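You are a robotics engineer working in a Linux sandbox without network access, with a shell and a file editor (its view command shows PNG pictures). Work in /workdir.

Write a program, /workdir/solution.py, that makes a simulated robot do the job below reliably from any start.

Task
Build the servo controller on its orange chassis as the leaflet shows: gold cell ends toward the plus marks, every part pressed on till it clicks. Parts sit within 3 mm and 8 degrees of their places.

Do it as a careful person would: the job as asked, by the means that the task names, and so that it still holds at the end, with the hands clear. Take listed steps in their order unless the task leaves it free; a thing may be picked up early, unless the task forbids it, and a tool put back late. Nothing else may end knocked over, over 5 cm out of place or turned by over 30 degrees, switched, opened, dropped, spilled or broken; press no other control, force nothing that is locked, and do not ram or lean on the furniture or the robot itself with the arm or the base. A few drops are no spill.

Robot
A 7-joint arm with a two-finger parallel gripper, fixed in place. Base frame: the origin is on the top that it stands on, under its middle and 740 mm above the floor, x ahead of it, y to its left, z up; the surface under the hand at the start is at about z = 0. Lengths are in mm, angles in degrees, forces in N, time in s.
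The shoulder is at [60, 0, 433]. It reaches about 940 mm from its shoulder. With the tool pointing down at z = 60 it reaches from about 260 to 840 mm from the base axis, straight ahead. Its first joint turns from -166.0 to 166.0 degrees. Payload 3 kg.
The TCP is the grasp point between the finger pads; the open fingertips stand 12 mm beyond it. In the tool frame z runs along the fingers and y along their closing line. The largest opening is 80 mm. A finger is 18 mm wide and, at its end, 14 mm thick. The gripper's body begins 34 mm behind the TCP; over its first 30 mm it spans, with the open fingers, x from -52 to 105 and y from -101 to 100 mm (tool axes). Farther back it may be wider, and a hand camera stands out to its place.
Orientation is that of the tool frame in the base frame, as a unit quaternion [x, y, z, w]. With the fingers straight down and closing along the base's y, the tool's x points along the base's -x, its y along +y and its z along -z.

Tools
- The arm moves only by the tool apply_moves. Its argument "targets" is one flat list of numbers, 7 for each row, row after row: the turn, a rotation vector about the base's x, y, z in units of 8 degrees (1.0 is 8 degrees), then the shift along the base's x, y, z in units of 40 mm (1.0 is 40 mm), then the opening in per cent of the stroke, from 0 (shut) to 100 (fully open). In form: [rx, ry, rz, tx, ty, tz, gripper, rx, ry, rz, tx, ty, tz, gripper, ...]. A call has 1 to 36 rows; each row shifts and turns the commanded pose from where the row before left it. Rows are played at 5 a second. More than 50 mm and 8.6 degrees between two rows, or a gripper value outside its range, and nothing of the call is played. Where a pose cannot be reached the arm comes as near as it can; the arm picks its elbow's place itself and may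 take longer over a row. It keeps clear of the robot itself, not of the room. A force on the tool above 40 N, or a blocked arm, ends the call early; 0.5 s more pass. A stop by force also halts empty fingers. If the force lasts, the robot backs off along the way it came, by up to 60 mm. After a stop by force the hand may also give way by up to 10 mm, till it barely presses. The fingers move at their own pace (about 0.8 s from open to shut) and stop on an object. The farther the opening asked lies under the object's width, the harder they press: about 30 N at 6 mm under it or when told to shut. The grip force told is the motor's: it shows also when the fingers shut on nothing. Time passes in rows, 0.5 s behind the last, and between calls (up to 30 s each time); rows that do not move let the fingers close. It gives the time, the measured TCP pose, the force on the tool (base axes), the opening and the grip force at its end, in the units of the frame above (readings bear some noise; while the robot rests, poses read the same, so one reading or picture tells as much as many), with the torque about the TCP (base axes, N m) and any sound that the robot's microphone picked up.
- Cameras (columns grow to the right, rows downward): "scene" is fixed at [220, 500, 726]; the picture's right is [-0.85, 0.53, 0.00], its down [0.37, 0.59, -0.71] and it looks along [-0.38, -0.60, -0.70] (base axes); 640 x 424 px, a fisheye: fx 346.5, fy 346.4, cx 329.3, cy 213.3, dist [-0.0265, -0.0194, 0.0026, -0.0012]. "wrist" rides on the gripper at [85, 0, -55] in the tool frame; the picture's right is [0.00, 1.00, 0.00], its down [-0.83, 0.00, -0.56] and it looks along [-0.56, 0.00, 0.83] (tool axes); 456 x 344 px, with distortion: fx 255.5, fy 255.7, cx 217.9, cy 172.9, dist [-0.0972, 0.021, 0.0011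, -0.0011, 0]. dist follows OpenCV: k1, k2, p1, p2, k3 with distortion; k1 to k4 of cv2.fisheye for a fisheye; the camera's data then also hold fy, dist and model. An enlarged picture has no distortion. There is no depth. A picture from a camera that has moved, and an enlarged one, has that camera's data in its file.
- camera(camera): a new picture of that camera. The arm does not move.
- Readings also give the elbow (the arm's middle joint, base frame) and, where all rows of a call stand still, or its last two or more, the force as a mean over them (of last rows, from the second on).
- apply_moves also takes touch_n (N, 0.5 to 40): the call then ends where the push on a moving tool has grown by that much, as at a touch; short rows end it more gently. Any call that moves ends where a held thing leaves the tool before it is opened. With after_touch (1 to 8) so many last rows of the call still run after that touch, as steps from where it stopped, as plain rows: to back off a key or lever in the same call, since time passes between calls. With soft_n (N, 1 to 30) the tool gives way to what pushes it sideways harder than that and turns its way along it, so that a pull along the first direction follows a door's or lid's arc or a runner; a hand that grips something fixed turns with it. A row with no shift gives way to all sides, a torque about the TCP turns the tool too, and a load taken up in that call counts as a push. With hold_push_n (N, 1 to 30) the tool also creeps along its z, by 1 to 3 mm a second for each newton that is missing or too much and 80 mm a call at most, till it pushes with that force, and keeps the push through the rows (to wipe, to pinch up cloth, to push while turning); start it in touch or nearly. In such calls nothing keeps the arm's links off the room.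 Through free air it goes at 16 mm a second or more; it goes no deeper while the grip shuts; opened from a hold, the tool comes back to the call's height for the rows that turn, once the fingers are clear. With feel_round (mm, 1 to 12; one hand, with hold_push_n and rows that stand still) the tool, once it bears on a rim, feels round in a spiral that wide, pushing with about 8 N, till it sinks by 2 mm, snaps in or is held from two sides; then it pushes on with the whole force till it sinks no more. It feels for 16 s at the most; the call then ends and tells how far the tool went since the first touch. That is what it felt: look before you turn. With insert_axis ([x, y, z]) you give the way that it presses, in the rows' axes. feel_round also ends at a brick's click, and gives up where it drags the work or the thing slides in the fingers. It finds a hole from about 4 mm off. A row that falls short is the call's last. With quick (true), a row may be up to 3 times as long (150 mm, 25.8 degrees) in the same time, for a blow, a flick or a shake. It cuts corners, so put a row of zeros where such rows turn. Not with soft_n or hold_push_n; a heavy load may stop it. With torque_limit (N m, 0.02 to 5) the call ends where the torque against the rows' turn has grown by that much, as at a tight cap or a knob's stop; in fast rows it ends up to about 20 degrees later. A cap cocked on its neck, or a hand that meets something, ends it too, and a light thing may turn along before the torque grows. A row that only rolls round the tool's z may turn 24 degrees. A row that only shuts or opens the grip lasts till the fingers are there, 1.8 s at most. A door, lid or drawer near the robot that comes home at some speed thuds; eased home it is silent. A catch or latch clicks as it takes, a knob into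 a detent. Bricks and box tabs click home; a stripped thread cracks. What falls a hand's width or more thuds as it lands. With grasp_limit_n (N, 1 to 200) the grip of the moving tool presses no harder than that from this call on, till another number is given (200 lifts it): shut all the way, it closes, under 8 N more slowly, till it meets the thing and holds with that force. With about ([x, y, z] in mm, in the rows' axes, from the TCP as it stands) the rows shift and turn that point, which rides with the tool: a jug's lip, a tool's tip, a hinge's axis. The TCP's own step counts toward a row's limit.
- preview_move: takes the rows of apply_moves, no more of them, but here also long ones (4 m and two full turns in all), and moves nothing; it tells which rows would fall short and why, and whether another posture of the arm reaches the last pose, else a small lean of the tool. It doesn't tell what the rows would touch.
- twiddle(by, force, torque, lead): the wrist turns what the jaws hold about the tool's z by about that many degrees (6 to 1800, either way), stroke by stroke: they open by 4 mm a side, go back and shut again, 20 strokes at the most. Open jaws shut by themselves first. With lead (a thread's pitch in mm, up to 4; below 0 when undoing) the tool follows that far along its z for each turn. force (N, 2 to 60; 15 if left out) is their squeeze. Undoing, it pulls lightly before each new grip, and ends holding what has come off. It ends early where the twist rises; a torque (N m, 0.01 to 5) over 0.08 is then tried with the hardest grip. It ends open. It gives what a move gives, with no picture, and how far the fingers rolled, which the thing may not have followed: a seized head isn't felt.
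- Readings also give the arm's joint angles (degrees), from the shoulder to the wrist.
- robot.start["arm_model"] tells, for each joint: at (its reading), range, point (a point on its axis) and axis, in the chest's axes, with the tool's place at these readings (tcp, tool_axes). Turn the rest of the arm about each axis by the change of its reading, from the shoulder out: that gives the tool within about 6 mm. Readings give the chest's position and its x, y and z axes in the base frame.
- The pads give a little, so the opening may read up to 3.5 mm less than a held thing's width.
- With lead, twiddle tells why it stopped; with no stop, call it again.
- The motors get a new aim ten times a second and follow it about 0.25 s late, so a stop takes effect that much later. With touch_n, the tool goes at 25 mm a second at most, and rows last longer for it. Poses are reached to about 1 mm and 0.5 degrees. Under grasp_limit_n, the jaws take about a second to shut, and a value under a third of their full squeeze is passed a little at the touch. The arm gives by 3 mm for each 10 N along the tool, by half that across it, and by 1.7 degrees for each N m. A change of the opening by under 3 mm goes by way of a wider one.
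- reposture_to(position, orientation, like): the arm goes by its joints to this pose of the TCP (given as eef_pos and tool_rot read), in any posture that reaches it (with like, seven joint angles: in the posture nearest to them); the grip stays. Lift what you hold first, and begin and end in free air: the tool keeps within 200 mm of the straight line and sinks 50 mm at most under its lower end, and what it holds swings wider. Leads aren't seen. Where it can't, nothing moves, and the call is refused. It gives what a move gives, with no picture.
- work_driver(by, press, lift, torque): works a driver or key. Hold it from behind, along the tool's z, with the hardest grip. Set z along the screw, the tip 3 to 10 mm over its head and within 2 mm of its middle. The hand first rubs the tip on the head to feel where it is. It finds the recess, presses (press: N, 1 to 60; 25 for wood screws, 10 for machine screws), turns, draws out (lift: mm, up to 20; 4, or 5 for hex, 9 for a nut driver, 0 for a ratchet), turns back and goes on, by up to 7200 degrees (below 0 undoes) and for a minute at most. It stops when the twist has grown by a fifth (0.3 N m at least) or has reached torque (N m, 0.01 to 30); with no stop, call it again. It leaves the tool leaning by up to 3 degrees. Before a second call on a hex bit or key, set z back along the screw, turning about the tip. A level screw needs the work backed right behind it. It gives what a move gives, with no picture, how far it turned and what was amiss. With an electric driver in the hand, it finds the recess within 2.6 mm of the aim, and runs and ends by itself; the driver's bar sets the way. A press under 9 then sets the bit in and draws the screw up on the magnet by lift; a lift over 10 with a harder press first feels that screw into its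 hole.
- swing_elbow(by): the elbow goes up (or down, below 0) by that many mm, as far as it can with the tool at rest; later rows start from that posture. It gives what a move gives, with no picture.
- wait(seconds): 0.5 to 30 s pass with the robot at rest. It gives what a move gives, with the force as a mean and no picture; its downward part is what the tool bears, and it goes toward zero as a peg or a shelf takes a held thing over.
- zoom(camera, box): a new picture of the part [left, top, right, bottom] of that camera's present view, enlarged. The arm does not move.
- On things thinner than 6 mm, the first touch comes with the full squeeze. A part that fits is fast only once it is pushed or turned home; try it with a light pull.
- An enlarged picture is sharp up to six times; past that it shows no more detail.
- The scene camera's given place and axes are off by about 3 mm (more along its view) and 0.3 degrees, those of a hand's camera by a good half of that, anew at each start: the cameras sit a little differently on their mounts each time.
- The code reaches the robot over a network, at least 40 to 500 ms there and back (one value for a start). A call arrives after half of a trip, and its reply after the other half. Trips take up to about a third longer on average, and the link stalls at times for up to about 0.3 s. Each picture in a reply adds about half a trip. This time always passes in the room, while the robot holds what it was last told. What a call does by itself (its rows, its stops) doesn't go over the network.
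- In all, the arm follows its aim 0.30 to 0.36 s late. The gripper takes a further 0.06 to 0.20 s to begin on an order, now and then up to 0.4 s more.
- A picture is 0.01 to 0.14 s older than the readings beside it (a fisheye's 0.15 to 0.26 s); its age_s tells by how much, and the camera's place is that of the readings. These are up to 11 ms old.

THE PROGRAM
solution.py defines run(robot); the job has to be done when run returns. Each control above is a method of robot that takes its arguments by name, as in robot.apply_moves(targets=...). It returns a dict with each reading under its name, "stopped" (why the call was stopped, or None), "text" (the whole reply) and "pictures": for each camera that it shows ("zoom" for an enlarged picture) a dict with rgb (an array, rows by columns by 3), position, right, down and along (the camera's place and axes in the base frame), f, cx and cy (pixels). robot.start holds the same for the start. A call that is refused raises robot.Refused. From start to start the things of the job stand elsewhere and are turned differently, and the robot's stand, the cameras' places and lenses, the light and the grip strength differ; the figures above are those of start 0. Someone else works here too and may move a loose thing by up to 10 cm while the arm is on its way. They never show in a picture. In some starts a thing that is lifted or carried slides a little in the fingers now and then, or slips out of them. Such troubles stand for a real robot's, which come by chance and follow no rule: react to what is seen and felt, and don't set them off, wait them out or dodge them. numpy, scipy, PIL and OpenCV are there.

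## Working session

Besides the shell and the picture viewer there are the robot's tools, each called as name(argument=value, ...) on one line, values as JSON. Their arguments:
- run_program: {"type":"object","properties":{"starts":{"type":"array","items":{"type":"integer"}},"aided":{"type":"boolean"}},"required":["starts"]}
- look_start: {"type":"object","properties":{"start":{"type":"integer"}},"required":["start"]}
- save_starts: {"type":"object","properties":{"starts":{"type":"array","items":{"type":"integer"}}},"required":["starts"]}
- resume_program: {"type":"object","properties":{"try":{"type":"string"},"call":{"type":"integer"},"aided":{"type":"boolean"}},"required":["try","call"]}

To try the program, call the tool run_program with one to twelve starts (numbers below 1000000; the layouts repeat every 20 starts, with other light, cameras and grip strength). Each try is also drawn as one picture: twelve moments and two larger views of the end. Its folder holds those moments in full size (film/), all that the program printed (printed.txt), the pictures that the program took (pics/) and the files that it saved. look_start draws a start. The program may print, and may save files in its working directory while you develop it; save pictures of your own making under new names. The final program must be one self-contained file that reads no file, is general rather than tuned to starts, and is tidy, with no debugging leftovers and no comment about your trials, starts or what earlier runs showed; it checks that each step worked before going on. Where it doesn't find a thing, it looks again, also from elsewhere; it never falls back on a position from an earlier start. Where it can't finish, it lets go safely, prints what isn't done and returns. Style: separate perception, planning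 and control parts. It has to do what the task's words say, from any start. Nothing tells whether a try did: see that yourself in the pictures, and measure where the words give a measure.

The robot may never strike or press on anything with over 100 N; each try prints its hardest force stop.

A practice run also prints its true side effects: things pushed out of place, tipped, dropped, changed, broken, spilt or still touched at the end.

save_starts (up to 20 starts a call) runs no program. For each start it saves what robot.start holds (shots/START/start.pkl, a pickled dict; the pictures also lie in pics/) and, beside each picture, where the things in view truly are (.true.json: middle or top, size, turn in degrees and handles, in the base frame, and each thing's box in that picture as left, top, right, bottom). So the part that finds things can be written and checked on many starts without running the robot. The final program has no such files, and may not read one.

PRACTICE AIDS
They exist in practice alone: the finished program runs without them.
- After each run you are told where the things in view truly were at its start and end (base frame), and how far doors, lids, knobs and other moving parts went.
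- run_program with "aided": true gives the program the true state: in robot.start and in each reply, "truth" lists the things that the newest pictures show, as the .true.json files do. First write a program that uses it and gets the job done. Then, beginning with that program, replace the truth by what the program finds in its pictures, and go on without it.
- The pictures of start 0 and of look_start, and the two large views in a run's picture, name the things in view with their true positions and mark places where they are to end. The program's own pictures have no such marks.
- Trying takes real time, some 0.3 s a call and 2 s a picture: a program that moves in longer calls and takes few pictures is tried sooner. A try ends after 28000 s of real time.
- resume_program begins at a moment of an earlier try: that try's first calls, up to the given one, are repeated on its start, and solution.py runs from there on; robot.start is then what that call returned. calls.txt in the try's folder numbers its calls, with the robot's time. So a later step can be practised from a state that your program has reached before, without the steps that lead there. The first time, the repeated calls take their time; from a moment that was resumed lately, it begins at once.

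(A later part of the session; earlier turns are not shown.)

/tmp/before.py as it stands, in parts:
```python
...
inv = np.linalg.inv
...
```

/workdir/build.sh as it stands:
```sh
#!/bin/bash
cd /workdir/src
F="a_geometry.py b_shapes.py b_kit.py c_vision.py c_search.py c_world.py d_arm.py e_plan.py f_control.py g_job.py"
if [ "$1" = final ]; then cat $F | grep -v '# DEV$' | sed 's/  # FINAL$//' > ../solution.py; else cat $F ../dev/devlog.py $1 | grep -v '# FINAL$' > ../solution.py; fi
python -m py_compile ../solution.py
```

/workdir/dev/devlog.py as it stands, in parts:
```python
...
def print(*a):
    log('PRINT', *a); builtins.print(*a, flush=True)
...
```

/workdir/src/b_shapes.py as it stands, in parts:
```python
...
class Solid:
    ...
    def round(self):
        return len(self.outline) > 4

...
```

```bash
cd /workdir; grep -E 'DRIFT|short' runs/055_start84/log.txt | head -50 | cut -c1-200; sed -n 160,200p runs/055_start84/calls.txt | cut -c1-260; cat src/a_geometry.py | sed -n 1,110p
```

```text
[89] DRIFT [-0.3  0.7  0.1] [-0.3  0.7  0.1]
[89] DRIFT [0.2 0.6 0.5] [0.2 0.6 0.5]
[89] DRIFT [ 0.   0.4 -0. ] [ 0.   0.5 -0.1]
[89] DRIFT [-0.6  0.1  0.3] [-0.6  0.1  0.3]
[89] DRIFT [-0.1  0.5  0.1] [-0.1  0.5  0.1]
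[89] DRIFT [ 0.  -0.1  0.5] [ 0.  -0.1  0.5]
[89] DRIFT [ 0.3  1.  -0.2] [ 0.3  1.  -0.2]
[89] DRIFT [-0.3 -0.1 -1.1] [-0.3  0.  -1. ]
[89] DRIFT [-1.   0.5 -1. ] [-1.   0.5 -1. ]
[89] DRIFT [-0.5  0.3 -1.3] [-0.5  0.4 -1.3]
[89] DRIFT [-0.5  0.4 -1.3] [-0.4  0.4 -1.3]
[89] DRIFT [-0.5  0.7 -1.9] [-0.4  0.6 -1.9]
[89] DRIFT [-1.4  0.4 -1. ] [-1.4  0.4 -0.9]
[89] DRIFT [-1.4  0.6 -0.7] [-1.4  0.7 -0.7]
[89] DRIFT [-1.5 -0.  -1.7] [-1.5 -0.  -1.7]
[89] DRIFT [-2.1  0.3 -0.9] [-2.   0.3 -0.9]
[89] DRIFT [-1.6 -0.1 -1.4] [-1.6 -0.1 -1.4]
[89] DRIFT [-2.5 -0.6 -1.7] [-2.5 -0.5 -1.7]
[89]     short 430 [-2.6 -1.6 -2.8] [-0.1  0.  -0.1] [0. 0. 0.] [0. 0. 0.] [ -14.5   25.8   -2.2  153.4 -143.9   -1.3  -30.1] t: 611.1 | eef_pos: [292.3, -18.0, 91.9] | tool_rot: [0.981, -0.195, -0.00
[89] DRIFT [-2.6 -1.5 -2.8] [0. 0. 0.]
[89] DRIFT [0.8 1.5 2.1] [0.8 1.5 2.1]
[89] DRIFT [0.9 1.6 2.6] [0.9 1.6 2.6]
[89] DRIFT [0.4 1.5 2.6] [0.4 1.5 2.6]
[89] DRIFT [1.2 1.3 2.7] [1.1 1.3 2.7]
[89] DRIFT [1.4 1.5 1.8] [1.5 1.4 1.8]
[89] DRIFT [0.6 2.5 2.8] [0.6 2.5 2.8]
[89]     short 501 [0.8 2.7 3.6] [-0.2 -0.   0.4] [ 0.   0.  -0.9] [0. 0. 0.] [ -17.6   24.8   -0.3  154.5 -139.3   -0.7  -36.3] t: 732.1 | eef_pos: [295.8, -14.6, 95.6] | tool_rot: [0.981, -0.193, 0.
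[89] DRIFT [ 0.5  1.  -1.3] [ 0.5  1.  -1.2]
[89] DRIFT [ 0.3  1.  -1.9] [ 0.3  0.9 -1.9]
[89] DRIFT [ 0.8  0.9 -1.4] [ 0.8  0.8 -1.4]
[89] DRIFT [ 0.6  0.1 -2.2] [ 0.5  0.1 -2.2]
[89] DRIFT [ 0.9 -0.2 -3.2] [ 0.9 -0.2 -3.2]
[89] DRIFT [ 1.  -0.1 -3.6] [ 0.9 -0.1 -3.6]
[89]     short 576 [ 1.3  0.2 -4.2] [ 0.1  0.1 -0.1] [ 0.9 -0.2 -1. ] [ 0.  0. 90.] [ -15.5   26.    -2.3  153.7 -137.9   -0.9  -37.5] t: 859.9 | eef_pos: [296.5, -16.9, 90.5] | tool_rot: [0.981, -0.1
[89] DRIFT [0. 0. 0.] [0. 0. 0.]
[89] DRIFT [1.  0.1 0.1] [ 1.   0.2 -0. ]
[89] DRIFT [ 1.1 -0.3  0.1] [ 1.1 -0.3  0.1]
[89] DRIFT [ 0.4 -0.7  0.1] [ 0.4 -0.7  0.1]
[89] DRIFT [ 0.4 -0.5 -0.3] [ 0.4 -0.5 -0.3]
160 184.6 s apply_moves
161 185.9 s apply_moves
162 187.2 s apply_moves
163 187.4 s apply_moves
164 188.6 s apply_moves
165 189.6 s reposture_to
166 192.1 s apply_moves
167 195.2 s apply_moves
168 196.5 s apply_moves
169 197.8 s apply_moves
170 199.2 s apply_moves
171 200.5 s apply_moves
172 201.8 s apply_moves
173 203.1 s apply_moves
174 204.4 s apply_moves
175 205.7 s apply_moves
176 207.2 s apply_moves
177 210.4 s reposture_to
178 212.1 s reposture_to
179 213.4 s apply_moves
180 213.5 s camera
181 213.8 s zoom
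182 216.5 s apply_moves
183 216.6 s camera
184 216.8 s zoom
185 218.5 s apply_moves
186 220.0 s apply_moves
187 222.9 s apply_moves
188 224.4 s apply_moves
189 224.5 s camera
190 224.7 s zoom
191 226.1 s apply_moves
192 227.6 s apply_moves
193 229.9 s reposture_to
194 232.1 s reposture_to
195 233.8 s apply_moves
196 235.4 s apply_moves
197 236.7 s apply_moves
198 238.0 s apply_moves
199 239.3 s apply_moves
200 240.6 s apply_moves
"""Builds the servo controller on its orange chassis.

Perception matches models of the kit to pictures of the hand's camera. Planning finds grips, postures and clear ways.
Control takes each part in the leaflet's order, feels it into its seat, and presses it on till it is heard to click.
"""
import itertools
import re
from dataclasses import dataclass, field

import cv2
import numpy as np
from scipy.ndimage import map_coordinates
from scipy.sparse.csgraph import dijkstra
from scipy.spatial.transform import Rotation

inv = np.linalg.inv
norm = np.linalg.norm
UP = np.array([0.0, 0.0, 1.0])
CHANCE = np.random.default_rng(0)
CUBE = np.array(list(itertools.product((1, -1), repeat=3)))


class Trouble(Exception):
    """A step did not work; the text says why."""


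# ======================================================================================
# Geometry. Lengths are in mm, angles in degrees, poses are 4 x 4 matrices.
# ======================================================================================

def pose(p=(0, 0, 0), yaw=0.0, pitch=0.0, roll=0.0):
    """A pose, or as many as the arguments hold."""
    angles = np.stack(np.broadcast_arrays(yaw, pitch, roll), -1)
    T = np.zeros((*np.broadcast_shapes(np.shape(p)[:-1], angles.shape[:-1]), 4, 4))
    T[..., :3, :3] = Rotation.from_euler('ZYX', angles, degrees=True).as_matrix()
    T[..., :3, 3], T[..., 3, 3] = p, 1
    return T


def twist(step):
    """The pose made of a shift (step[:3]) and a rotation vector (step[3:]), or one for each row of steps."""
    T = pose(step[..., :3])
    T[..., :3, :3] = Rotation.from_rotvec(step[..., 3:], degrees=True).as_matrix()
    return T


def downward(p, yaw=0.0, pitch=0.0, roll=0.0):
    """A tool pose that points down; at yaw 0 it closes along y, with the camera toward -x."""
    return pose(p, yaw, 180 + pitch, roll)


def shifted(T, x=0.0, y=0.0, z=0.0):
    return pose((x, y, z)) @ T


def carry(T, points):
    return np.asarray(points, float) @ T[:3, :3].T + T[:3, 3]


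def heading(T):
    return float(np.degrees(np.arctan2(T[1, 0], T[0, 0])))


def tilt(T):
    return np.degrees(np.arccos(np.clip(T[..., 2, 2], -1, 1)))


def turn_between(A, B):
    """The rotation vector, in base axes, that turns A into B."""
    return Rotation.from_matrix(B[:3, :3] @ A[:3, :3].T).as_rotvec(degrees=True)


def apart(A, B):
    return norm(A[:3, 3] - B[:3, 3])


def unit(v):
    return v / np.maximum(norm(v, axis=-1, keepdims=True), 1e-9)


def dot(a, b):
    return (a * b).sum(-1)


def lattice(count):
    """The whole points up to count from the origin on each axis, the nearest first."""
    return np.array(sorted(itertools.product(range(-count, count + 1), repeat=3), key=lambda p: np.dot(p, p)))


def disc(centre, radius):
    return [(centre[0] + radius * np.cos(a), centre[1] + radius * np.sin(a)) for a in np.radians(np.arange(0, 360, 30))]


class Boxes:
    """A set of oriented boxes: frames (n, 4, 4) and half sizes (n, 3)."""

    def __init__(self, frames=(), halves=()):
        self.frames = np.array(frames, float).reshape(-1, 4, 4)
        self.halves = np.array(halves, float).reshape(-1, 3)

    @classmethod
    def spanning(cls, *spans):
        """Boxes along the axes, each given as (x0, x1, y0, y1, z0, z1)."""
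        spans = np.array(spans, float).reshape(-1, 3, 2)
        return cls([pose(middle) for middle in spans.mean(2)], abs(np.diff(spans))[..., 0] / 2)

    def __add__(self, other):
        return Boxes([*self.frames, *other.frames], [*self.halves, *other.halves])

    def __iter__(self):
```

```bash
cd /workdir; cat > dev/exp5.py <<'E'

def run(robot):
    np.set_printoptions(precision=2)
    def mv(rows, **k):
        r = robot.apply_moves(targets=[float(x) for row in rows for x in row], **k)
        return np.array(r['eef_pos'], float), Rotation.from_quat(r['tool_rot'])
    Z = [0, 0, 0, 0, 0, 0, 100]
    p0, R0 = mv([Z] * 2)
    for axis in (2, 0):
        for d in (0.1, 0.3, 0.45, 0.7, 0.9, 1.3):
            out = []
            for i in range(6):
                row = list(Z); row[3 + axis] = -d / 40
                p, R = mv([row, Z, Z])
                out.append(round(float((p - p0)[axis]), 2)); p0 = p
            builtins.print('axis', axis, 'step', d, out, round(sum(out), 2), 'wanted', round(-6 * d, 2))
    for d in (0.1, 0.3, 0.45, 0.7, 0.9, 1.3):
        row = list(Z); row[5] = d / 40
        p, R = mv([row] * 10 + [Z, Z])
        builtins.print('10 rows of', d, p - p0); p0 = p
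    for d in (0.1, 0.3, 0.45, 0.7, 1.3):
        out = []
        for i in range(4):
            row = list(Z); row[2] = d / 8
            p, R1 = mv([row, Z, Z])
            out.append(round(float((R1 * R.inv()).as_rotvec(degrees=True)[2]), 2)); R = R1
        builtins.print('turn', d, out, p - p0); p0 = p
E
./build.sh ../dev/exp5.py
```

```text
(no output)
```

run_program(starts=[84], aided=true)

```text
start 84: the program ran to its end; ended at 142 s after 99 calls; force stops 0; side effects: none; picture: runs/056_start84/film.png
truly, at the start (base frame, mm): main board middle [399.0, 218.0, 26.0], turned 83.0 degrees; display module middle [267.0, 389.0, 9.0], turned 118.0 degrees; driver module middle [279.0, 262.0, 11.0], turned 41.0 degrees; relay middle [407.0, 107.0, 11.0], turned 21.0 degrees; fuse middle [249.0, 217.0, 10.0], turned 117.0 degrees; terminal block middle [408.0, -14.0, 10.0], turned -34.0 degrees; buzzer middle [140.0, 270.0, 9.0], turned 61.0 degrees; lithium cell middle [195.0, -284.0, 9.0], turned 91.0 degrees; lithium cell middle [452.0, -180.0, 9.0], turned -122.0 degrees; controller hood middle [344.0, -194.0, 29.0], turned -92.0 degrees; servo controller leaflet middle [597.0, 45.0, 133.0], turned -90.0 degrees; cell rest middle [195.0, -130.0, 7.0], turned -90.0 degrees
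truly, at the end (base frame, mm): main board middle [399.0, 218.0, 26.0], turned 83.0 degrees; display module middle [267.0, 389.0, 9.0], turned 118.0 degrees; driver module middle [279.0, 262.0, 11.0], turned 41.0 degrees; relay middle [407.0, 107.0, 11.0], turned 21.0 degrees; fuse middle [249.0, 217.0, 10.0], turned 117.0 degrees; terminal block middle [408.0, -14.0, 10.0], turned -34.0 degrees; buzzer middle [140.0, 270.0, 9.0], turned 61.0 degrees; lithium cell middle [195.0, -284.0, 9.0], turned 91.0 degrees; lithium cell middle [452.0, -180.0, 9.0], turned -122.0 degrees; controller hood middle [344.0, -194.0, 29.0], turned -92.0 degrees; servo controller leaflet middle [597.0, 45.0, 133.0], turned -90.0 degrees; cell rest middle [195.0, -130.0, 7.0], turned -90.0 degrees
axis 2 step 0.1 [0.0, 0.0, 0.0, 0.0, 0.0, -1.2] -1.2 wanted -0.6
axis 2 step 0.3 [0.1, 0.0, -1.2, 0.0, 0.1, -0.1] -1.1 wanted -1.8
axis 2 step 0.45 [-0.8, 0.0, -1.0, 0.0, 0.0, -1.1] -2.9 wanted -2.7
axis 2 step 0.7 [0.1, -1.3, -0.8, -1.3, 0.1, -1.1] -4.3 wanted -4.2
axis 2 step 0.9 [-0.7, -1.1, 0.1, -1.4, -0.7, -1.3] -5.1 wanted -5.4
axis 2 step 1.3 [-0.9, -2.1, -1.0, -1.0, -1.2, -2.0] -8.2 wanted -7.8
axis 0 step 0.1 [0.0, 0.0, 0.0, 0.0, 0.0, -0.7] -0.7 wanted -0.6
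axis 0 step 0.3 [-0.6, 0.0, 0.0, 0.0, -1.0, 0.0] -1.6 wanted -1.8
axis 0 step 0.45 [-0.3, 0.0, -1.0, 0.0, -0.6, -0.6] -2.5 wanted -2.7
axis 0 step 0.7 [-0.7, -0.7, -0.7, -0.6, -0.9, -0.6] -4.2 wanted -4.2
axis 0 step 0.9 [-0.7, -0.7, -1.4, -0.7, -0.7, -1.2] -5.4 wanted -5.4
axis 0 step 1.3 [-1.6, -1.3, -1.6, -1.3, -1.6, -1.1] -8.5 wanted -7.8
10 rows of 0.1 [1.2 0.2 1. ]
10 rows of 0.3 [0.  0.  2.7]
10 rows of 0.45 [-0.8  0.6  3.9]
10 rows of 0.7 [ 0.3 -0.7  7.9]
10 rows of 0.9 [-0.1  0.1  8. ]
10 rows of 1.3 [ 0.   0.1 13.4]
turn 0.1 [0.0, 0.0, 0.0, 0.46] [-0.1  0.   0. ]
turn 0.3 [0.0, 0.57, 0.0, 0.46] [ 0.   0.  -0.1]
turn 0.45 [0.46, 0.57, 0.46, 0.57] [ 0.  -0.1 -0.1]
turn 0.7 [0.46, 1.03, 0.46, 0.46] [ 0.   0.  -0.1]
turn 1.3 [1.61, 1.04, 1.61, 0.92] [0.1 0.2 1. ]
```

```bash
cd /workdir; cat > dev/exp5.py <<'E'

def run(robot):
    np.set_printoptions(precision=2)
    def mv(rows, **k):
        r = robot.apply_moves(targets=[float(x) for row in rows for x in row], **k)
        return np.array(r['eef_pos'], float), Rotation.from_quat(r['tool_rot'])
    Z = [0, 0, 0, 0, 0, 0, 100]
    def row(x=0, y=0, z=0, rz=0, g=100): return [0, 0, rz / 8, x / 40, y / 40, z / 40, g]
    p0, R0 = mv([Z] * 2)
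    tests = {
     'grip': lambda: (mv([row(g=50)] * 2), mv([Z] * 2)),
     'limit': lambda: (mv([Z] * 2, grasp_limit_n=5), mv([Z] * 2, grasp_limit_n=200)),
     'touch': lambda: (mv([row(x=5)], touch_n=4), mv([row(x=-5)], touch_n=4)),
     'far': lambda: (mv([row(x=13.3, y=7.7)] * 3), mv([row(x=-13.3, y=-7.7)] * 3)),
     'far2': lambda: (mv([row(x=13.3, y=7.7)] * 3), mv([row(x=-13.3 * 3 / 7, y=-7.7 * 3 / 7)] * 7)),
     'turn': lambda: (mv([row(rz=5)] * 9), mv([row(rz=-5)] * 9)),
     'turn+': lambda: (mv([row(rz=5, x=0.1, z=0.05)] * 18), mv([row(rz=-5)] * 18), mv([row(x=-1.8, z=-0.9)])),
     'look': lambda: robot.camera(camera='wrist'),
    }
    for name, f in tests.items():
        out = []
        for i in range(6):
            mv([row(z=-0.35), Z, Z])
            f()
            p, R = mv([Z])
            out.append(round(float(p[2] - p0[2]), 1))
        builtins.print(name, out, p - p0, 'wanted z -2.1'); p0 = p
E
./build.sh ../dev/exp5.py
```

```text
(no output)
```

run_program(starts=[84])

```text
start 84: the program ran to its end; ended at 279 s after 193 calls; force stops 0; side effects: none; picture: runs/057_start84/film.png
truly, at the start (base frame, mm): main board middle [399.0, 218.0, 26.0], turned 83.0 degrees; display module middle [267.0, 389.0, 9.0], turned 118.0 degrees; driver module middle [279.0, 262.0, 11.0], turned 41.0 degrees; relay middle [407.0, 107.0, 11.0], turned 21.0 degrees; fuse middle [249.0, 217.0, 10.0], turned 117.0 degrees; terminal block middle [408.0, -14.0, 10.0], turned -34.0 degrees; buzzer middle [140.0, 270.0, 9.0], turned 61.0 degrees; lithium cell middle [195.0, -284.0, 9.0], turned 91.0 degrees; lithium cell middle [452.0, -180.0, 9.0], turned -122.0 degrees; controller hood middle [344.0, -194.0, 29.0],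 turned -92.0 degrees; servo controller leaflet middle [597.0, 45.0, 133.0], turned -90.0 degrees; cell rest middle [195.0, -130.0, 7.0], turned -90.0 degrees
truly, at the end (base frame, mm): main board middle [399.0, 218.0, 26.0], turned 83.0 degrees; display module middle [267.0, 389.0, 9.0], turned 118.0 degrees; driver module middle [279.0, 262.0, 11.0], turned 41.0 degrees; relay middle [407.0, 107.0, 11.0], turned 21.0 degrees; fuse middle [249.0, 217.0, 10.0], turned 117.0 degrees; terminal block middle [408.0, -14.0, 10.0], turned -34.0 degrees; buzzer middle [140.0, 270.0, 9.0], turned 61.0 degrees; lithium cell middle [195.0, -284.0, 9.0], turned 91.0 degrees; lithium cell middle [452.0, -180.0, 9.0], turned -122.0 degrees; controller hood middle [344.0, -194.0, 29.0], turned -92.0 degrees; servo controller leaflet middle [597.0, 45.0, 133.0], turned -90.0 degrees; cell rest middle [195.0, -130.0, 7.0], turned -90.0 degrees
grip [0.0, -1.2, -1.2, -1.2, -1.2, -2.1] [ 0.2  0.  -2.1] wanted z -2.1
limit [0.0, 0.0, -1.0, -1.0, -1.0, -1.0] [-0.2  0.1 -1. ] wanted z -2.1
touch [-1.2, -1.5, -1.7, -2.2, -2.4, -2.6] [ 0.  -0.1 -2.6] wanted z -2.1
far [-0.2, -0.4, -0.4, -0.9, -1.0, -1.5] [-0.2  0.1 -1.5] wanted z -2.1
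far2 [-0.7, -1.3, -1.3, -2.0, -1.6, -2.4] [ 0.9  0.  -2.4] wanted z -2.1
turn [0.6, 0.0, -0.5, -1.0, -0.8, -1.3] [-0.7  0.  -1.3] wanted z -2.1
turn+ [0.6, 0.9, 1.3, 2.0, 3.4, 3.6] [ 0.3 -0.1  3.6] wanted z -2.1
look [0.0, 0.0, 0.0, -1.1, -1.1, -1.1] [ 0.  -0.1 -1.1] wanted z -2.1
```

```bash
cd /workdir; cat > dev/exp5.py <<'E'

def run(robot):
    np.set_printoptions(precision=2)
    def mv(rows, **k):
        r = robot.apply_moves(targets=[float(x) for row in rows for x in row], **k)
        return np.array(r['eef_pos'], float), Rotation.from_quat(r['tool_rot'])
    Z = [0, 0, 0, 0, 0, 0, 100]
    def row(x=0, y=0, z=0, rz=0, rx=0, g=100): return [rx / 8, 0, rz / 8, x / 40, y / 40, z / 40, g]
    p0, R0 = mv([Z] * 2)
    for d, e in ((0.02, 0.04), (0.06, 0.08), (0.12, 0.14), (0.16, 0.23), (0.27, 0.36)):
        for i in range(3): p, R = mv([row(x=-d, z=-e, rz=d, rx=e / 4)] * 34 + [Z] * 2)
        builtins.print(d, e, (p - p0) / 102, np.round((R * R0.inv()).as_rotvec(degrees=True) / 102 * 100, 2)); p0, R0 = p, R
E
./build.sh ../dev/exp5.py
```

```text
(no output)
```

run_program(starts=[84], aided=true)

```text
start 84: the program ran to its end; ended at 120 s after 16 calls; force stops 0; side effects: none; picture: runs/058_start84/film.png
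truly, at the start (base frame, mm): main board middle [399.0, 218.0, 26.0], turned 83.0 degrees; display module middle [267.0, 389.0, 9.0], turned 118.0 degrees; driver module middle [279.0, 262.0, 11.0], turned 41.0 degrees; relay middle [407.0, 107.0, 11.0], turned 21.0 degrees; fuse middle [249.0, 217.0, 10.0], turned 117.0 degrees; terminal block middle [408.0, -14.0, 10.0], turned -34.0 degrees; buzzer middle [140.0, 270.0, 9.0], turned 61.0 degrees; lithium cell middle [195.0, -284.0, 9.0], turned 91.0 degrees; lithium cell middle [452.0, -180.0, 9.0], turned -122.0 degrees; controller hood middle [344.0, -194.0, 29.0], turned -92.0 degrees; servo controller leaflet middle [597.0, 45.0, 133.0], turned -90.0 degrees; cell rest middle [195.0, -130.0, 7.0], turned -90.0 degrees
truly, at the end (base frame, mm): main board middle [399.0, 218.0, 26.0], turned 83.0 degrees; display module middle [267.0, 389.0, 9.0], turned 118.0 degrees; driver module middle [279.0, 262.0, 11.0], turned 41.0 degrees; relay middle [407.0, 107.0, 11.0], turned 21.0 degrees; fuse middle [249.0, 217.0, 10.0], turned 117.0 degrees; terminal block middle [408.0, -14.0, 10.0], turned -34.0 degrees; buzzer middle [140.0, 270.0, 9.0], turned 61.0 degrees; lithium cell middle [195.0, -284.0, 9.0], turned 91.0 degrees; lithium cell middle [452.0, -180.0, 9.0], turned -122.0 degrees; controller hood middle [344.0, -194.0, 29.0], turned -92.0 degrees; servo controller leaflet middle [597.0, 45.0, 133.0], turned -90.0 degrees; cell rest middle [195.0, -130.0, 7.0], turned -90.0 degrees
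0.02 0.04 [-0. -0. -0.] [1.24 0.   1.91]
0.06 0.08 [-0.1  -0.   -0.09] [ 1.7  -0.37  5.85]
0.12 0.14 [-0.1   0.   -0.11] [ 4.03  0.18 12.38]
0.16 0.23 [-0.2  0.  -0.2] [ 5.93 -0.06 16.09]
0.27 0.36 [-0.31  0.   -0.4 ] [ 8.85  0.59 26.83]
```

```bash
cd /workdir; grep -E 'CYCLE|MEND|PRINT' runs/055_start84/log.txt | cut -c1-150; grep -c . runs/054_start84/log.txt; grep -E 'CYCLE|MEND|PRINT' runs/054_start84/log.txt | cut -c1-220 | head -30
```

```text
[89] CYCLE 0 full 0 [ 0.   0.5 -0.4] down True [1.1 0.5 0.4] 16.8 pops 0 0 0 0 clicks 0 17.5
[89] CYCLE 1 light 0 [ 0.5 -0.2 -0.1] down True [-0.3  0.1  0.1] 17.8 pops 0 0 0 0 clicks 0 17.9
[89] CYCLE 2 full 45 [-0.1  0.1 -0.6] down True [ 0.5 -0.2  0.1] 16.9 pops 0 0 0 0 clicks 0 17.8
[89] CYCLE 3 light 90 [ 0.3  0.  -0.2] down True [ 0.  -0.4 -0.1] 17.7 pops 0 0 0 0 clicks 0 17.6
[89] CYCLE 4 full 45 [-0.2 -0.1 -0.4] down True [0.1 0.3 0.2] 16.9 pops 0 0 0 0 clicks 0 17.8
[89] CYCLE 5 light 90 [-0.1 -0.4 -0.3] down True [ 0.1 -0.3 -0.3] 17.6 pops 0 0 0 0 clicks 0 17.6
[89] CYCLE 6 full 0 [-0.3 -0.   0.6] down True [0.9 0.  0.3] 16.8 pops 0 0 0 0 clicks 0 17.8
[89] CYCLE 7 light 90 [0.6 0.3 0. ] down True [ 0.3 -0.6  0.6] 17.6 pops 0 0 0 0 clicks 0 17.9
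[89] CYCLE 8 full 90 [-0.4  0.6  0. ] down True [1.4 0.8 1.3] 16.9 pops 0 0 0 0 clicks 0 17.7
[89] CYCLE 9 light 45 [-0.5  0.1  0.3] down True [-0.1  0.5  0.3] 17.5 pops 0 0 0 0 clicks 0 17.7
[89] CYCLE 10 full 45 [ 0.5 -0.6  0. ] down True [-1.7 -0.8  0.6] 16.6 pops 0 0 0 0 clicks 0 17.6
[89] CYCLE 11 light -45 [-0.  -0.5  0.2] down False [0.1 2.5 2.8] 17.4 pops 0 0 0 0 clicks 0 17.4
[89] CYCLE 12 full 90 [ 0.1 -0.3  0.4] down True [-0.1 -0.1 -0.2] 16.7 pops 0 0 0 0 clicks 0 17.4
[89] CYCLE 13 light 90 [0.  0.  0.3] down True [0.7 1.  0.3] 17.5 pops 0 0 0 0 clicks 0 17.3
[89] CYCLE 14 full 0 [0.4 0.2 0.3] down False [-0.6  1.7  2.4] 16.8 pops 0 0 0 0 clicks 0 16.8
[89] CYCLE 15 light 0 [-0.4  0.4 -0.4] down False [-0.4  1.9  3.4] 17.6 pops 0 0 0 0 clicks 0 17.6
[89] CYCLE 16 full 45 [0.4 0.4 0.5] down True [-0.9  0.4  0.2] 16.7 pops 0 0 0 1 clicks 0 17.3
[89] MEND 1 [ 0.1 -0.   0. ]
[89] CYCLE 17 light 0 [-0.  -0.3 -0.6] down False [ 0.  -0.1  5.6] 17.4 pops 0 0 0 0 clicks 0 17.4
[89] CYCLE 18 full 90 [ 0.3  0.4 -0.3] down False [-1.7  2.9  2.8] 16.6 pops 0 0 0 0 clicks 0 16.6
[89] CYCLE 19 light -45 [-0.3  0.2  0.4] down True [ 1.9 -0.4  2. ] 17.2 pops 0 0 0 0 clicks 0 17.6
[89] CYCLE 20 full 90 [-0.4 -0.   0.5] down False [0.  0.2 3.4] 16.7 pops 0 0 0 0 clicks 0 16.7
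[89] CYCLE 21 light 90 [-0.1  0.1 -0.6] down False [ 0.1 -0.3  3.2] 17.5 pops 0 0 0 0 clicks 0 17.5
[89] CYCLE 22 full 45 [0.5 0.4 0.5] down False [0.2 0.2 6.6] 16.9 pops 0 0 0 0 clicks 0 16.9
[89] CYCLE 23 light -45 [ 0.2 -0.3  0.3] down True [ 2.  -1.2  0.8] 17.3 pops 0 0 0 0 clicks 0 17.6
[89] CYCLE 24 full 90 [ 0.4 -0.5  0.4] down False [ 0.  -0.2  0.4] 16.7 pops 0 0 0 0 clicks 0 16.7
[89] CYCLE 25 light 0 [-0.4 -0.1 -0.2] down True [-1.6  0.8  1. ] 17.1 pops 0 0 0 0 clicks 0 17.6
[89] CYCLE 26 full 0 [-0.4 -0.1 -0.6] down True [ 0. -0. -0.] 16.8 pops 0 0 0 0 clicks 0 17.2
[89] CYCLE 27 light -45 [-0.3 -0.1 -0.5] down True [ 1.  -0.   0.5] 17.4 pops 0 0 0 0 clicks 0 17.7
[89] CYCLE 28 full 45 [-0.1  0.3  0.2] down True [-0.1 -1.7  1. ] 17.1 pops 0 0 0 0 clicks 0 18.0
[89] CYCLE 29 light -45 [-0.1  0.4  0.2] down True [-0.  -0.3 -0.2] 17.6 pops 0 0 0 0 clicks 0 17.8
[89] CYCLE 30 full 0 [-0.2  0.1 -0.4] down True [0.  0.1 0.2] 17.2 pops 0 0 0 0 clicks 0 17.8
[89] CYCLE 31 light 90 [ 0.6 -0.3 -0.3] down False [0.1 0.  3.6] 17.5 pops 0 0 0 0 clicks 0 17.5
[89] CYCLE 32 full 45 [-0.3  0.3  0.2] down True [-0.2 -0.1 -0.1] 17.0 pops 0 0 0 0 clicks 0 17.4
[89] CYCLE 33 light 0 [-0.4 -0.1 -0.1] down True [ 0.  -0.   0.2] 17.6 pops 0 0 0 0 clicks 0 17.3
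[89] CYCLE 34 full 45 [-0.1  0.1  0.4] down True [-0.1 -0.3 -0.1] 16.9 pops 0 0 0 0 clicks 0 17.7
[89] CYCLE 35 light -45 [ 0.3 -0.2 -0.1] down True [-0.6 -0.9  0.3] 17.4 pops 0 0 0 0 clicks 0 17.4
[89] PRINT {0: [18, 0, 13, 0], 1: [18, 0, 13, 0]}
49
[89] CYCLE 0 full 0 [ 0.   0.5 -0.4] down True [ 0.6 -0.8  0.2] 16.8 pops 0 0 0 0 clicks 0 17.6
[89] CYCLE 1 light 0 [ 0.5 -0.2 -0.1] down True [-0.1 -0.3 -0. ] 17.7 pops 0 0 0 0 clicks 0 17.8
[89] CYCLE 2 full 45 [-0.1  0.1 -0.6] down True [-0.2  0.3  0. ] 16.7 pops 0 0 0 0 clicks 0 17.6
[89] CYCLE 3 light 90 [ 0.3  0.  -0.2] down True [ 0.6 -0.7 -0.2] 17.5 pops 0 0 0 0 clicks 0 17.9
[89] CYCLE 4 full 45 [-0.2 -0.1 -0.4] down True [0.1 0.  0.1] 16.7 pops 0 0 0 0 clicks 0 17.7
[89] CYCLE 5 light 90 [-0.1 -0.4 -0.3] down True [ 0.3 -0.2  0.1] 17.7 pops 0 0 1 1 clicks 0 17.6
[89] MEND 1 [-0.1 -0.2  2.2]
[89] CYCLE 6 full 0 [-0.3 -0.   0.6] down True [ 0.5 -0.   0.2] 17.0 pops 0 0 0 0 clicks 0 17.7
[89] CYCLE 7 light 90 [0.6 0.3 0. ] down False [ 0.1 -0.5  2.8] 17.5 pops 0 0 0 0 clicks 0 17.5
[89] CYCLE 8 full 90 [-0.4  0.6  0. ] down False [ 0.8 -1.7  2.6] 16.9 pops 0 0 0 0 clicks 0 16.9
[89] CYCLE 9 light 45 [-0.5  0.1  0.3] down True [-0.5 -0.4 -0.3] 17.7 pops 0 0 0 1 clicks 0 17.7
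[89] MEND 1 [-0.9 -1.4  3.9]
[89] CYCLE 10 full 45 [ 0.5 -0.6  0. ] down True [-0.4 -1.2  0.5] 16.9 pops 0 0 0 0 clicks 0 17.5
[89] CYCLE 11 light -45 [-0.  -0.5  0.2] down True [-0.   0.1  0. ] 17.9 pops 0 0 0 0 clicks 0 17.4
[89] CYCLE 12 full 90 [ 0.1 -0.3  0.4] down True [ 0.3 -0.2 -0.1] 17.3 pops 0 0 0 0 clicks 0 17.7
[89] CYCLE 13 light 90 [0.  0.  0.3] down True [ 1.8 -1.1  2.1] 17.4 pops 0 0 0 0 clicks 0 17.5
[89] CYCLE 14 full 0 [0.4 0.2 0.3] down True [2.2 0.6 1.3] 16.9 pops 0 0 0 0 clicks 0 17.7
[89] CYCLE 15 light 0 [-0.4  0.4 -0.4] down True [0.9 1.1 1.5] 17.4 pops 0 0 0 0 clicks 0 17.4
[89] CYCLE 16 full 45 [0.4 0.4 0.5] down True [ 0.1 -0.1 -0.2] 17.0 pops 0 0 0 0 clicks 0 17.3
[89] CYCLE 17 light 0 [-0.  -0.3 -0.6] down True [-0.2  1.4  1.6] 17.2 pops 0 0 1 1 clicks 0 17.3
[89] MEND 1 [ 0.8 -0.8  2.4]
[89] CYCLE 18 full 90 [ 0.3  0.4 -0.3] down True [ 0.2 -1.   0.4] 16.9 pops 0 0 0 0 clicks 0 17.7
[89] CYCLE 19 light -45 [-0.3  0.2  0.4] down True [ 0.2  0.3 -0.3] 17.4 pops 0 0 0 0 clicks 0 17.5
[89] CYCLE 20 full 90 [-0.4 -0.   0.5] down True [-0.   0.2 -0.2] 16.6 pops 0 0 0 0 clicks 0 17.4
[89] CYCLE 21 light 90 [-0.1  0.1 -0.6] down True [ 0.1 -0.4 -0.1] 17.6 pops 0 0 0 0 clicks 0 17.4
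[89] CYCLE 22 full 45 [0.5 0.4 0.5] down True [ 0.1 -1.8  1.5] 16.7 pops 0 0 0 0 clicks 0 17.6
[89] CYCLE 23 light -45 [ 0.2 -0.3  0.3] down True [-0.3 -2.1  0.5] 17.6 pops 0 0 0 0 clicks 0 17.6
[89] CYCLE 24 full 90 [ 0.4 -0.5  0.4] down True [-0.4 -1.1  0.1] 16.7 pops 0 0 0 0 clicks 0 17.6
[89] CYCLE 25 light 0 [-0.4 -0.1 -0.2] down True [ 0.3 -0.2 -0.2] 17.4 pops 0 0 0 0 clicks 0 17.6
[89] CYCLE 26 full 0 [-0.4 -0.1 -0.6] down True [-0.3 -0.1 -0.1] 17.0 pops 0 0 0 0 clicks 0 17.6
```

```bash
cd /workdir; for r in runs/04[2-5]_*; do awk -v r=$r '/== knob/{p=1} p && /pop/{print r, $0}' $r/log.txt | cut -c1-160; done; echo; for r in runs/043_start73 runs/045_start75; do echo $r; awk '/== knob/{p=1} p' $r/log.txt | cut -c1-170 | head -24; done
```

```text
runs/043_start73 [185]     call 770 snap, pop None [0.3 0.3 2.3]
runs/045_start75 [214]     call 925 pop None [-0.  -0.5 -0. ]

runs/043_start73
[179] == knob  cpu 63 call 725
[181]  hover 0.92 8 33 [-10.  25.  -4. 158. 142.   3.  42.] T[-0.5  0.4  0.6] yaw -0.0 tilt 0
[183]   z [ 0.3 -0.1  0.6] 0.93
[185]   shut 17.4 [ 0.5 -0.4  0.2] [-0.1  0.2 -0. ] [ 0. -0.  0.] 0.88 T[ 0.4 -0.2 -0.6] yaw -0.0 tilt 0 in tool [-0.8  0.  16.4] -22.3
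[185] DEV [-12.2  18.1  26.  157.1 137.4 -10.1 -79.5] [-14.8  18.   30.5 158.9 129.1 -10.3 -69.1]
[185]  seat 12 [ -15.   18.   48.  158.  128.  -16. -164.] centred by [ 0. -0.  0.]
[185]   in    [-0.3 -0.1 -6.7] [-1.1 -0.3 -0.5]
[185]     call 770 snap, pop None [0.3 0.3 2.3]
[185]    force before/after 0.7 [0.3 0.3 2.3] z 7.6
[185]   press knob [ 0.5 -0.4  0.6] [0.3 0.3 2.3] 1
[185]   press hood [-0.5  0.4  0.5] [-1.1  0.6  7.4] 0
[185]   press knob [0.3 0.4 0.5] [ 1.  -0.5  4.9] 0
[185] PRINT The servo controller is built.
runs/045_start75
[208] == knob  cpu 148 call 892
[210]  hover 0.97 17 33 [ -59.   33.  -14.  136.   50.   16. -112.] T[-0.9  0.5  0.5] yaw -0.0 tilt 0
[212]   z [-0.3  0.1  0.4] 0.93
[214]   shut 16.5 [-0.1 -0.3 -0.5] [ 0.6 -0.1 -0. ] [-0.1  0.  -0. ] 0.94 T[ 1.4  0.1 -0.6] yaw -0.0 tilt 0 in tool [-0.5 -0.  16.6] 179.9
[214]  seat 9 [-68.  22.  38. 148. 124. -19. -90.] centred by [0. 0. 0.]
[214]   in    [-1.  -0.1 -6.8] [-1.8  0.  -0.7]
[214]     call 925 pop None [-0.  -0.5 -0. ]
[214]     call 935 snap None [-0.3 -0.9  1.9]
[214]    force before/after 1.4 [-0.3 -0.9  1.9] z 8.1
[214]   press knob [-0.  -0.3  1.1] [-0.3 -0.9  1.9] 1
[214]   press hood [0.  0.6 0.2] [ 0.4  3.9 10.7] 0
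[214]   press knob [-0.1 -0.3  0.6] [-0.1 -0.9  6.2] 0
[214] PRINT The servo controller is built.
```

```bash
cd /workdir; for r in runs/0[2-4][0-9]_*; do [ -f $r/log.txt ] && awk -v r=$r '/== knob/{p=1} p && /  in  /{i=$0} p && /force before/{f=$0} p && /pop/{o=o " POP"} END{if(p) {sub(/.*in +/,"",i); sub(/.*after/,"",f); print r, i, "|", f, o}}' $r/log.txt; done | cut -c6-140 | tail -75
```

```text
034_start40 [-0.2 -0.3 -2.4] [-3.3  0.3 -1.1] |  1.2 [-0.9  0.3  1.4] z 3.6 
034_start41 [-0.7  0.3 -4.9] [-1.6  0.1 -0.1] |  1.0 [ 0.5 -0.4  1.5] z 3.9  POP
034_start43 [-1.1  0.  -2.1] [-0.5  0.3 -0.2] |  1.4 [-0.1  0.1  0.8] z 3.4 
035_start42 [-0.1 -0.6 -6.4] [-0.2  0.3  0.1] |  1.2 [-0.5 -0.   0.2] z 4.1 
035_start45 [ 1.  -0.3 -6.3] [0.2 0.3 0.1] |  0.3 [-0.1  0.2  0.2] z 4.1 
035_start47 [-1.6 -0.4 -6.5] [ 1.5  1.2 -0.7] |  3.1 [-0.6 -0.   6.5] z 3.8  POP POP POP POP
035_start48 [-0.5  0.1 -6.1] [-1.3 -0.5 -0.4] |  0.6 [0.5 0.1 0.2] z 3.5 
035_start51 [-0.2 -0.  -6.8] [-0.5  0.1  0.1] |  0.8 [-0.   0.1  0.6] z 4.0 
039_start52  |   POP POP
040_start53 [-1.3  0.1 -6.3] [ 0.1  0.1 -0.3] |  0.1 [-0.   0.1 -0.3] z 7.8 
040_start54 [-0.3 -0.1 -6.1] [-1.1  0.5 -0. ] |  0.6 [0.1 0.2 0.4] z 7.4 
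040_start55 [-1.9  0.1 -6.8] [-3.7 -0.6 -4.3] |  1.1 [0.  0.2 0.5] z 7.5 
040_start56 [-1.3  0.3 -5.7] [-0.4 -0.4 -0.1] |  0.0 [0.  0.2 0.1] z 8.8 
040_start58 [-0.2 -0.2 -6.4] [-0.1 -0.  -0.2] |  0.3 [ 0.  -0.2  1.5] z 7.6 
040_start59 [-0.5 -0.3 -6. ] [-2.   0.  -0.4] |  0.7 [ 0.1 -0.   0.3] z 8.1 
041_start55 [-0.7  0.1 -6.1] [-0.1 -0.3  0.1] |  2.1 [0.2 0.2 4. ] z 7.7 
041_start57 [-0.3 -0.1 -6.3] [-4.2  0.2 -0.9] |  1.0 [-0.  -0.2  0.5] z 7.5 
041_start60 [-0.2 -0.2 -7. ] [-0.6 -0.2 -0.2] |  1.0 [-0.   0.1  1.4] z 7.8 
041_start61 [-1.7 -0.2 -5.9] [-0.1 -0.4 -0.3] |  1.4 [-0.1  0.1  0.4] z 7.5 
041_start63 [-0.5 -0.3 -6.3] [-2.9  0.9 -0.5] |  1.8 [ 0.3 -0.1  2.1] z 7.7 
041_start64 [-0.1 -0.7 -6.4] [-0.5  1.3 -0.2] |  1.4 [ 0.3 -0.1  0.7] z 7.6 
041_start65 [-1.5 -0.3 -6. ] [-0.8  0.9 -0.1] |  0.4 [ 0.3 -0.3  0.3] z 8.2 
042_start62 [ 0.3  0.4 -6.6] [-0.2 -0.   0.1] |  0.8 [ 0.1 -0.3  0.2] z 7.8 
042_start64 [-0.2  0.4 -6.1] [-1.  -0.3 -0. ] |  1.5 [ 0.  -0.7  3.7] z 8.0 
042_start66 [-1.  -0.2 -6.6] [-5.4 -0.8 -1.3] |  -0.0 [0.4 0.1 0.8] z 7.8 
042_start67 [-0.8  0.1 -6.3] [-0.2  0.   0.2] |  1.2 [0.2 0.1 0. ] z 7.7 
042_start68 [ 0.   0.1 -6.4] [-0.9 -0.   0.1] |  0.3 [ 0.1 -0.3  0.3] z 7.9 
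042_start69 [ 0.  -0.1 -7. ] [-0.4  0.3 -0.2] |  1.0 [0.1 0.1 0.8] z 7.3 
043_start70 [-0.4  0.  -6.2] [0.1 0.1 0.2] |  1.4 [-0.1 -0.   0.4] z 7.6 
043_start71 [-0.5  0.  -6.4] [-3.   0.2 -0.9] |  2.1 [-0.2  0.1  1.5] z 7.9 
043_start72 [-0.3  0.2 -6.2] [-0.6 -0.2 -0.1] |  0.1 [ 0.  -0.1  1.3] z 7.9 
043_start73 [-0.3 -0.1 -6.7] [-1.1 -0.3 -0.5] |  0.7 [0.3 0.3 2.3] z 7.6  POP
043_start74 [-0.5  0.  -6.4] [-0.7  0.2 -0.2] |  0.2 [ 0.  -0.1  0.3] z 8.5 
043_start76 [-1.4 -0.3 -6.3] [ 0.7  0.9 -0.5] |  0.3 [-0.1 -0.3  1.2] z 7.6 
043_start77 [-0.6 -0.2 -6.1] [-0.2  0.2 -0.1] |  1.6 [ 0.2 -0.   1.4] z 7.5 
043_start78 [-0.3 -0.3 -7. ] [-0.5  0.6 -0.4] |  0.4 [ 0.  -0.4  0.4] z 7.5 
043_start79 [-0.5 -0.  -5.4] [-0.2 -0.1 -0. ] |  -0.2 [ 0.  -0.1  0.6] z 8.1 
044_start80 [-0.4 -0.1 -6.3] [-0.6  0.7 -0.5] |  1.6 [-0.2 -0.2  0.5] z 7.6 
044_start81 [-1.7 -0.2 -6.7] [-1.5 -0.1 -0.2] |  0.3 [-0.1  0.   1.3] z 7.7 
044_start82 [-1.6 -0.2 -5.8] [-0.7 -0.6  0.2] |  0.9 [ 0.2 -0.3  0.7] z 7.5 
044_start83 [-0.6 -0.4 -6.8] [-0.3  0.7 -0.1] |  0.6 [-0.1 -0.2  0.2] z 7.5 
044_start84 [ 0.2  0.4 -6.1] [ 0.1 -0.2  0.1] |  0.0 [ 0.1 -0.   1. ] z 7.2 
044_start85 [-1.3 -0.3 -6.3] [-1.3  0.3 -0. ] |  0.2 [ 0.2 -0.1  3.7] z 7.4 
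044_start86 [-0.3 -0.2 -6.6] [-1.1 -0.2 -0.3] |  0.0 [-0.3  0.1  3. ] z 7.9 
044_start87 [ 0.7  0.1 -6.1] [ 0.  -0.2 -0.3] |  0.3 [-0.3  0.2  0.8] z 7.9 
044_start89 [-0.1  0.3 -6.9] [0.  0.3 0.3] |  1.5 [-0.3 -0.1  0.6] z 7.7 
045_start75 [-1.  -0.1 -6.8] [-1.8  0.  -0.7] |  1.4 [-0.3 -0.9  1.9] z 8.1  POP
045_start88 [-1.  -0.2 -6.1] [-2.4 -0.1 -1.5] |  1.0 [-0.1 -0.1  0.2] z 8.0 
045_start90 [-0.5  0.2 -6.9] [-1.6 -0.7 -1. ] |  0.5 [-0.2 -0.1  0.1] z 7.4 
045_start91 [-0.2  0.1 -6.8] [-0.4  0.1 -0.3] |  1.3 [0.1 0.1 0.8] z 8.1 
045_start92 [-0.2  0.7 -6.6] [-0.6 -3.4 -1. ] |  0.3 [ 0.1 -0.1  0.2] z 7.6 
045_start93 [ 0.4 -0.1 -6. ] [-0.6  0.1 -0.1] |  2.1 [-0.  0.  1.] z 7.9 
```

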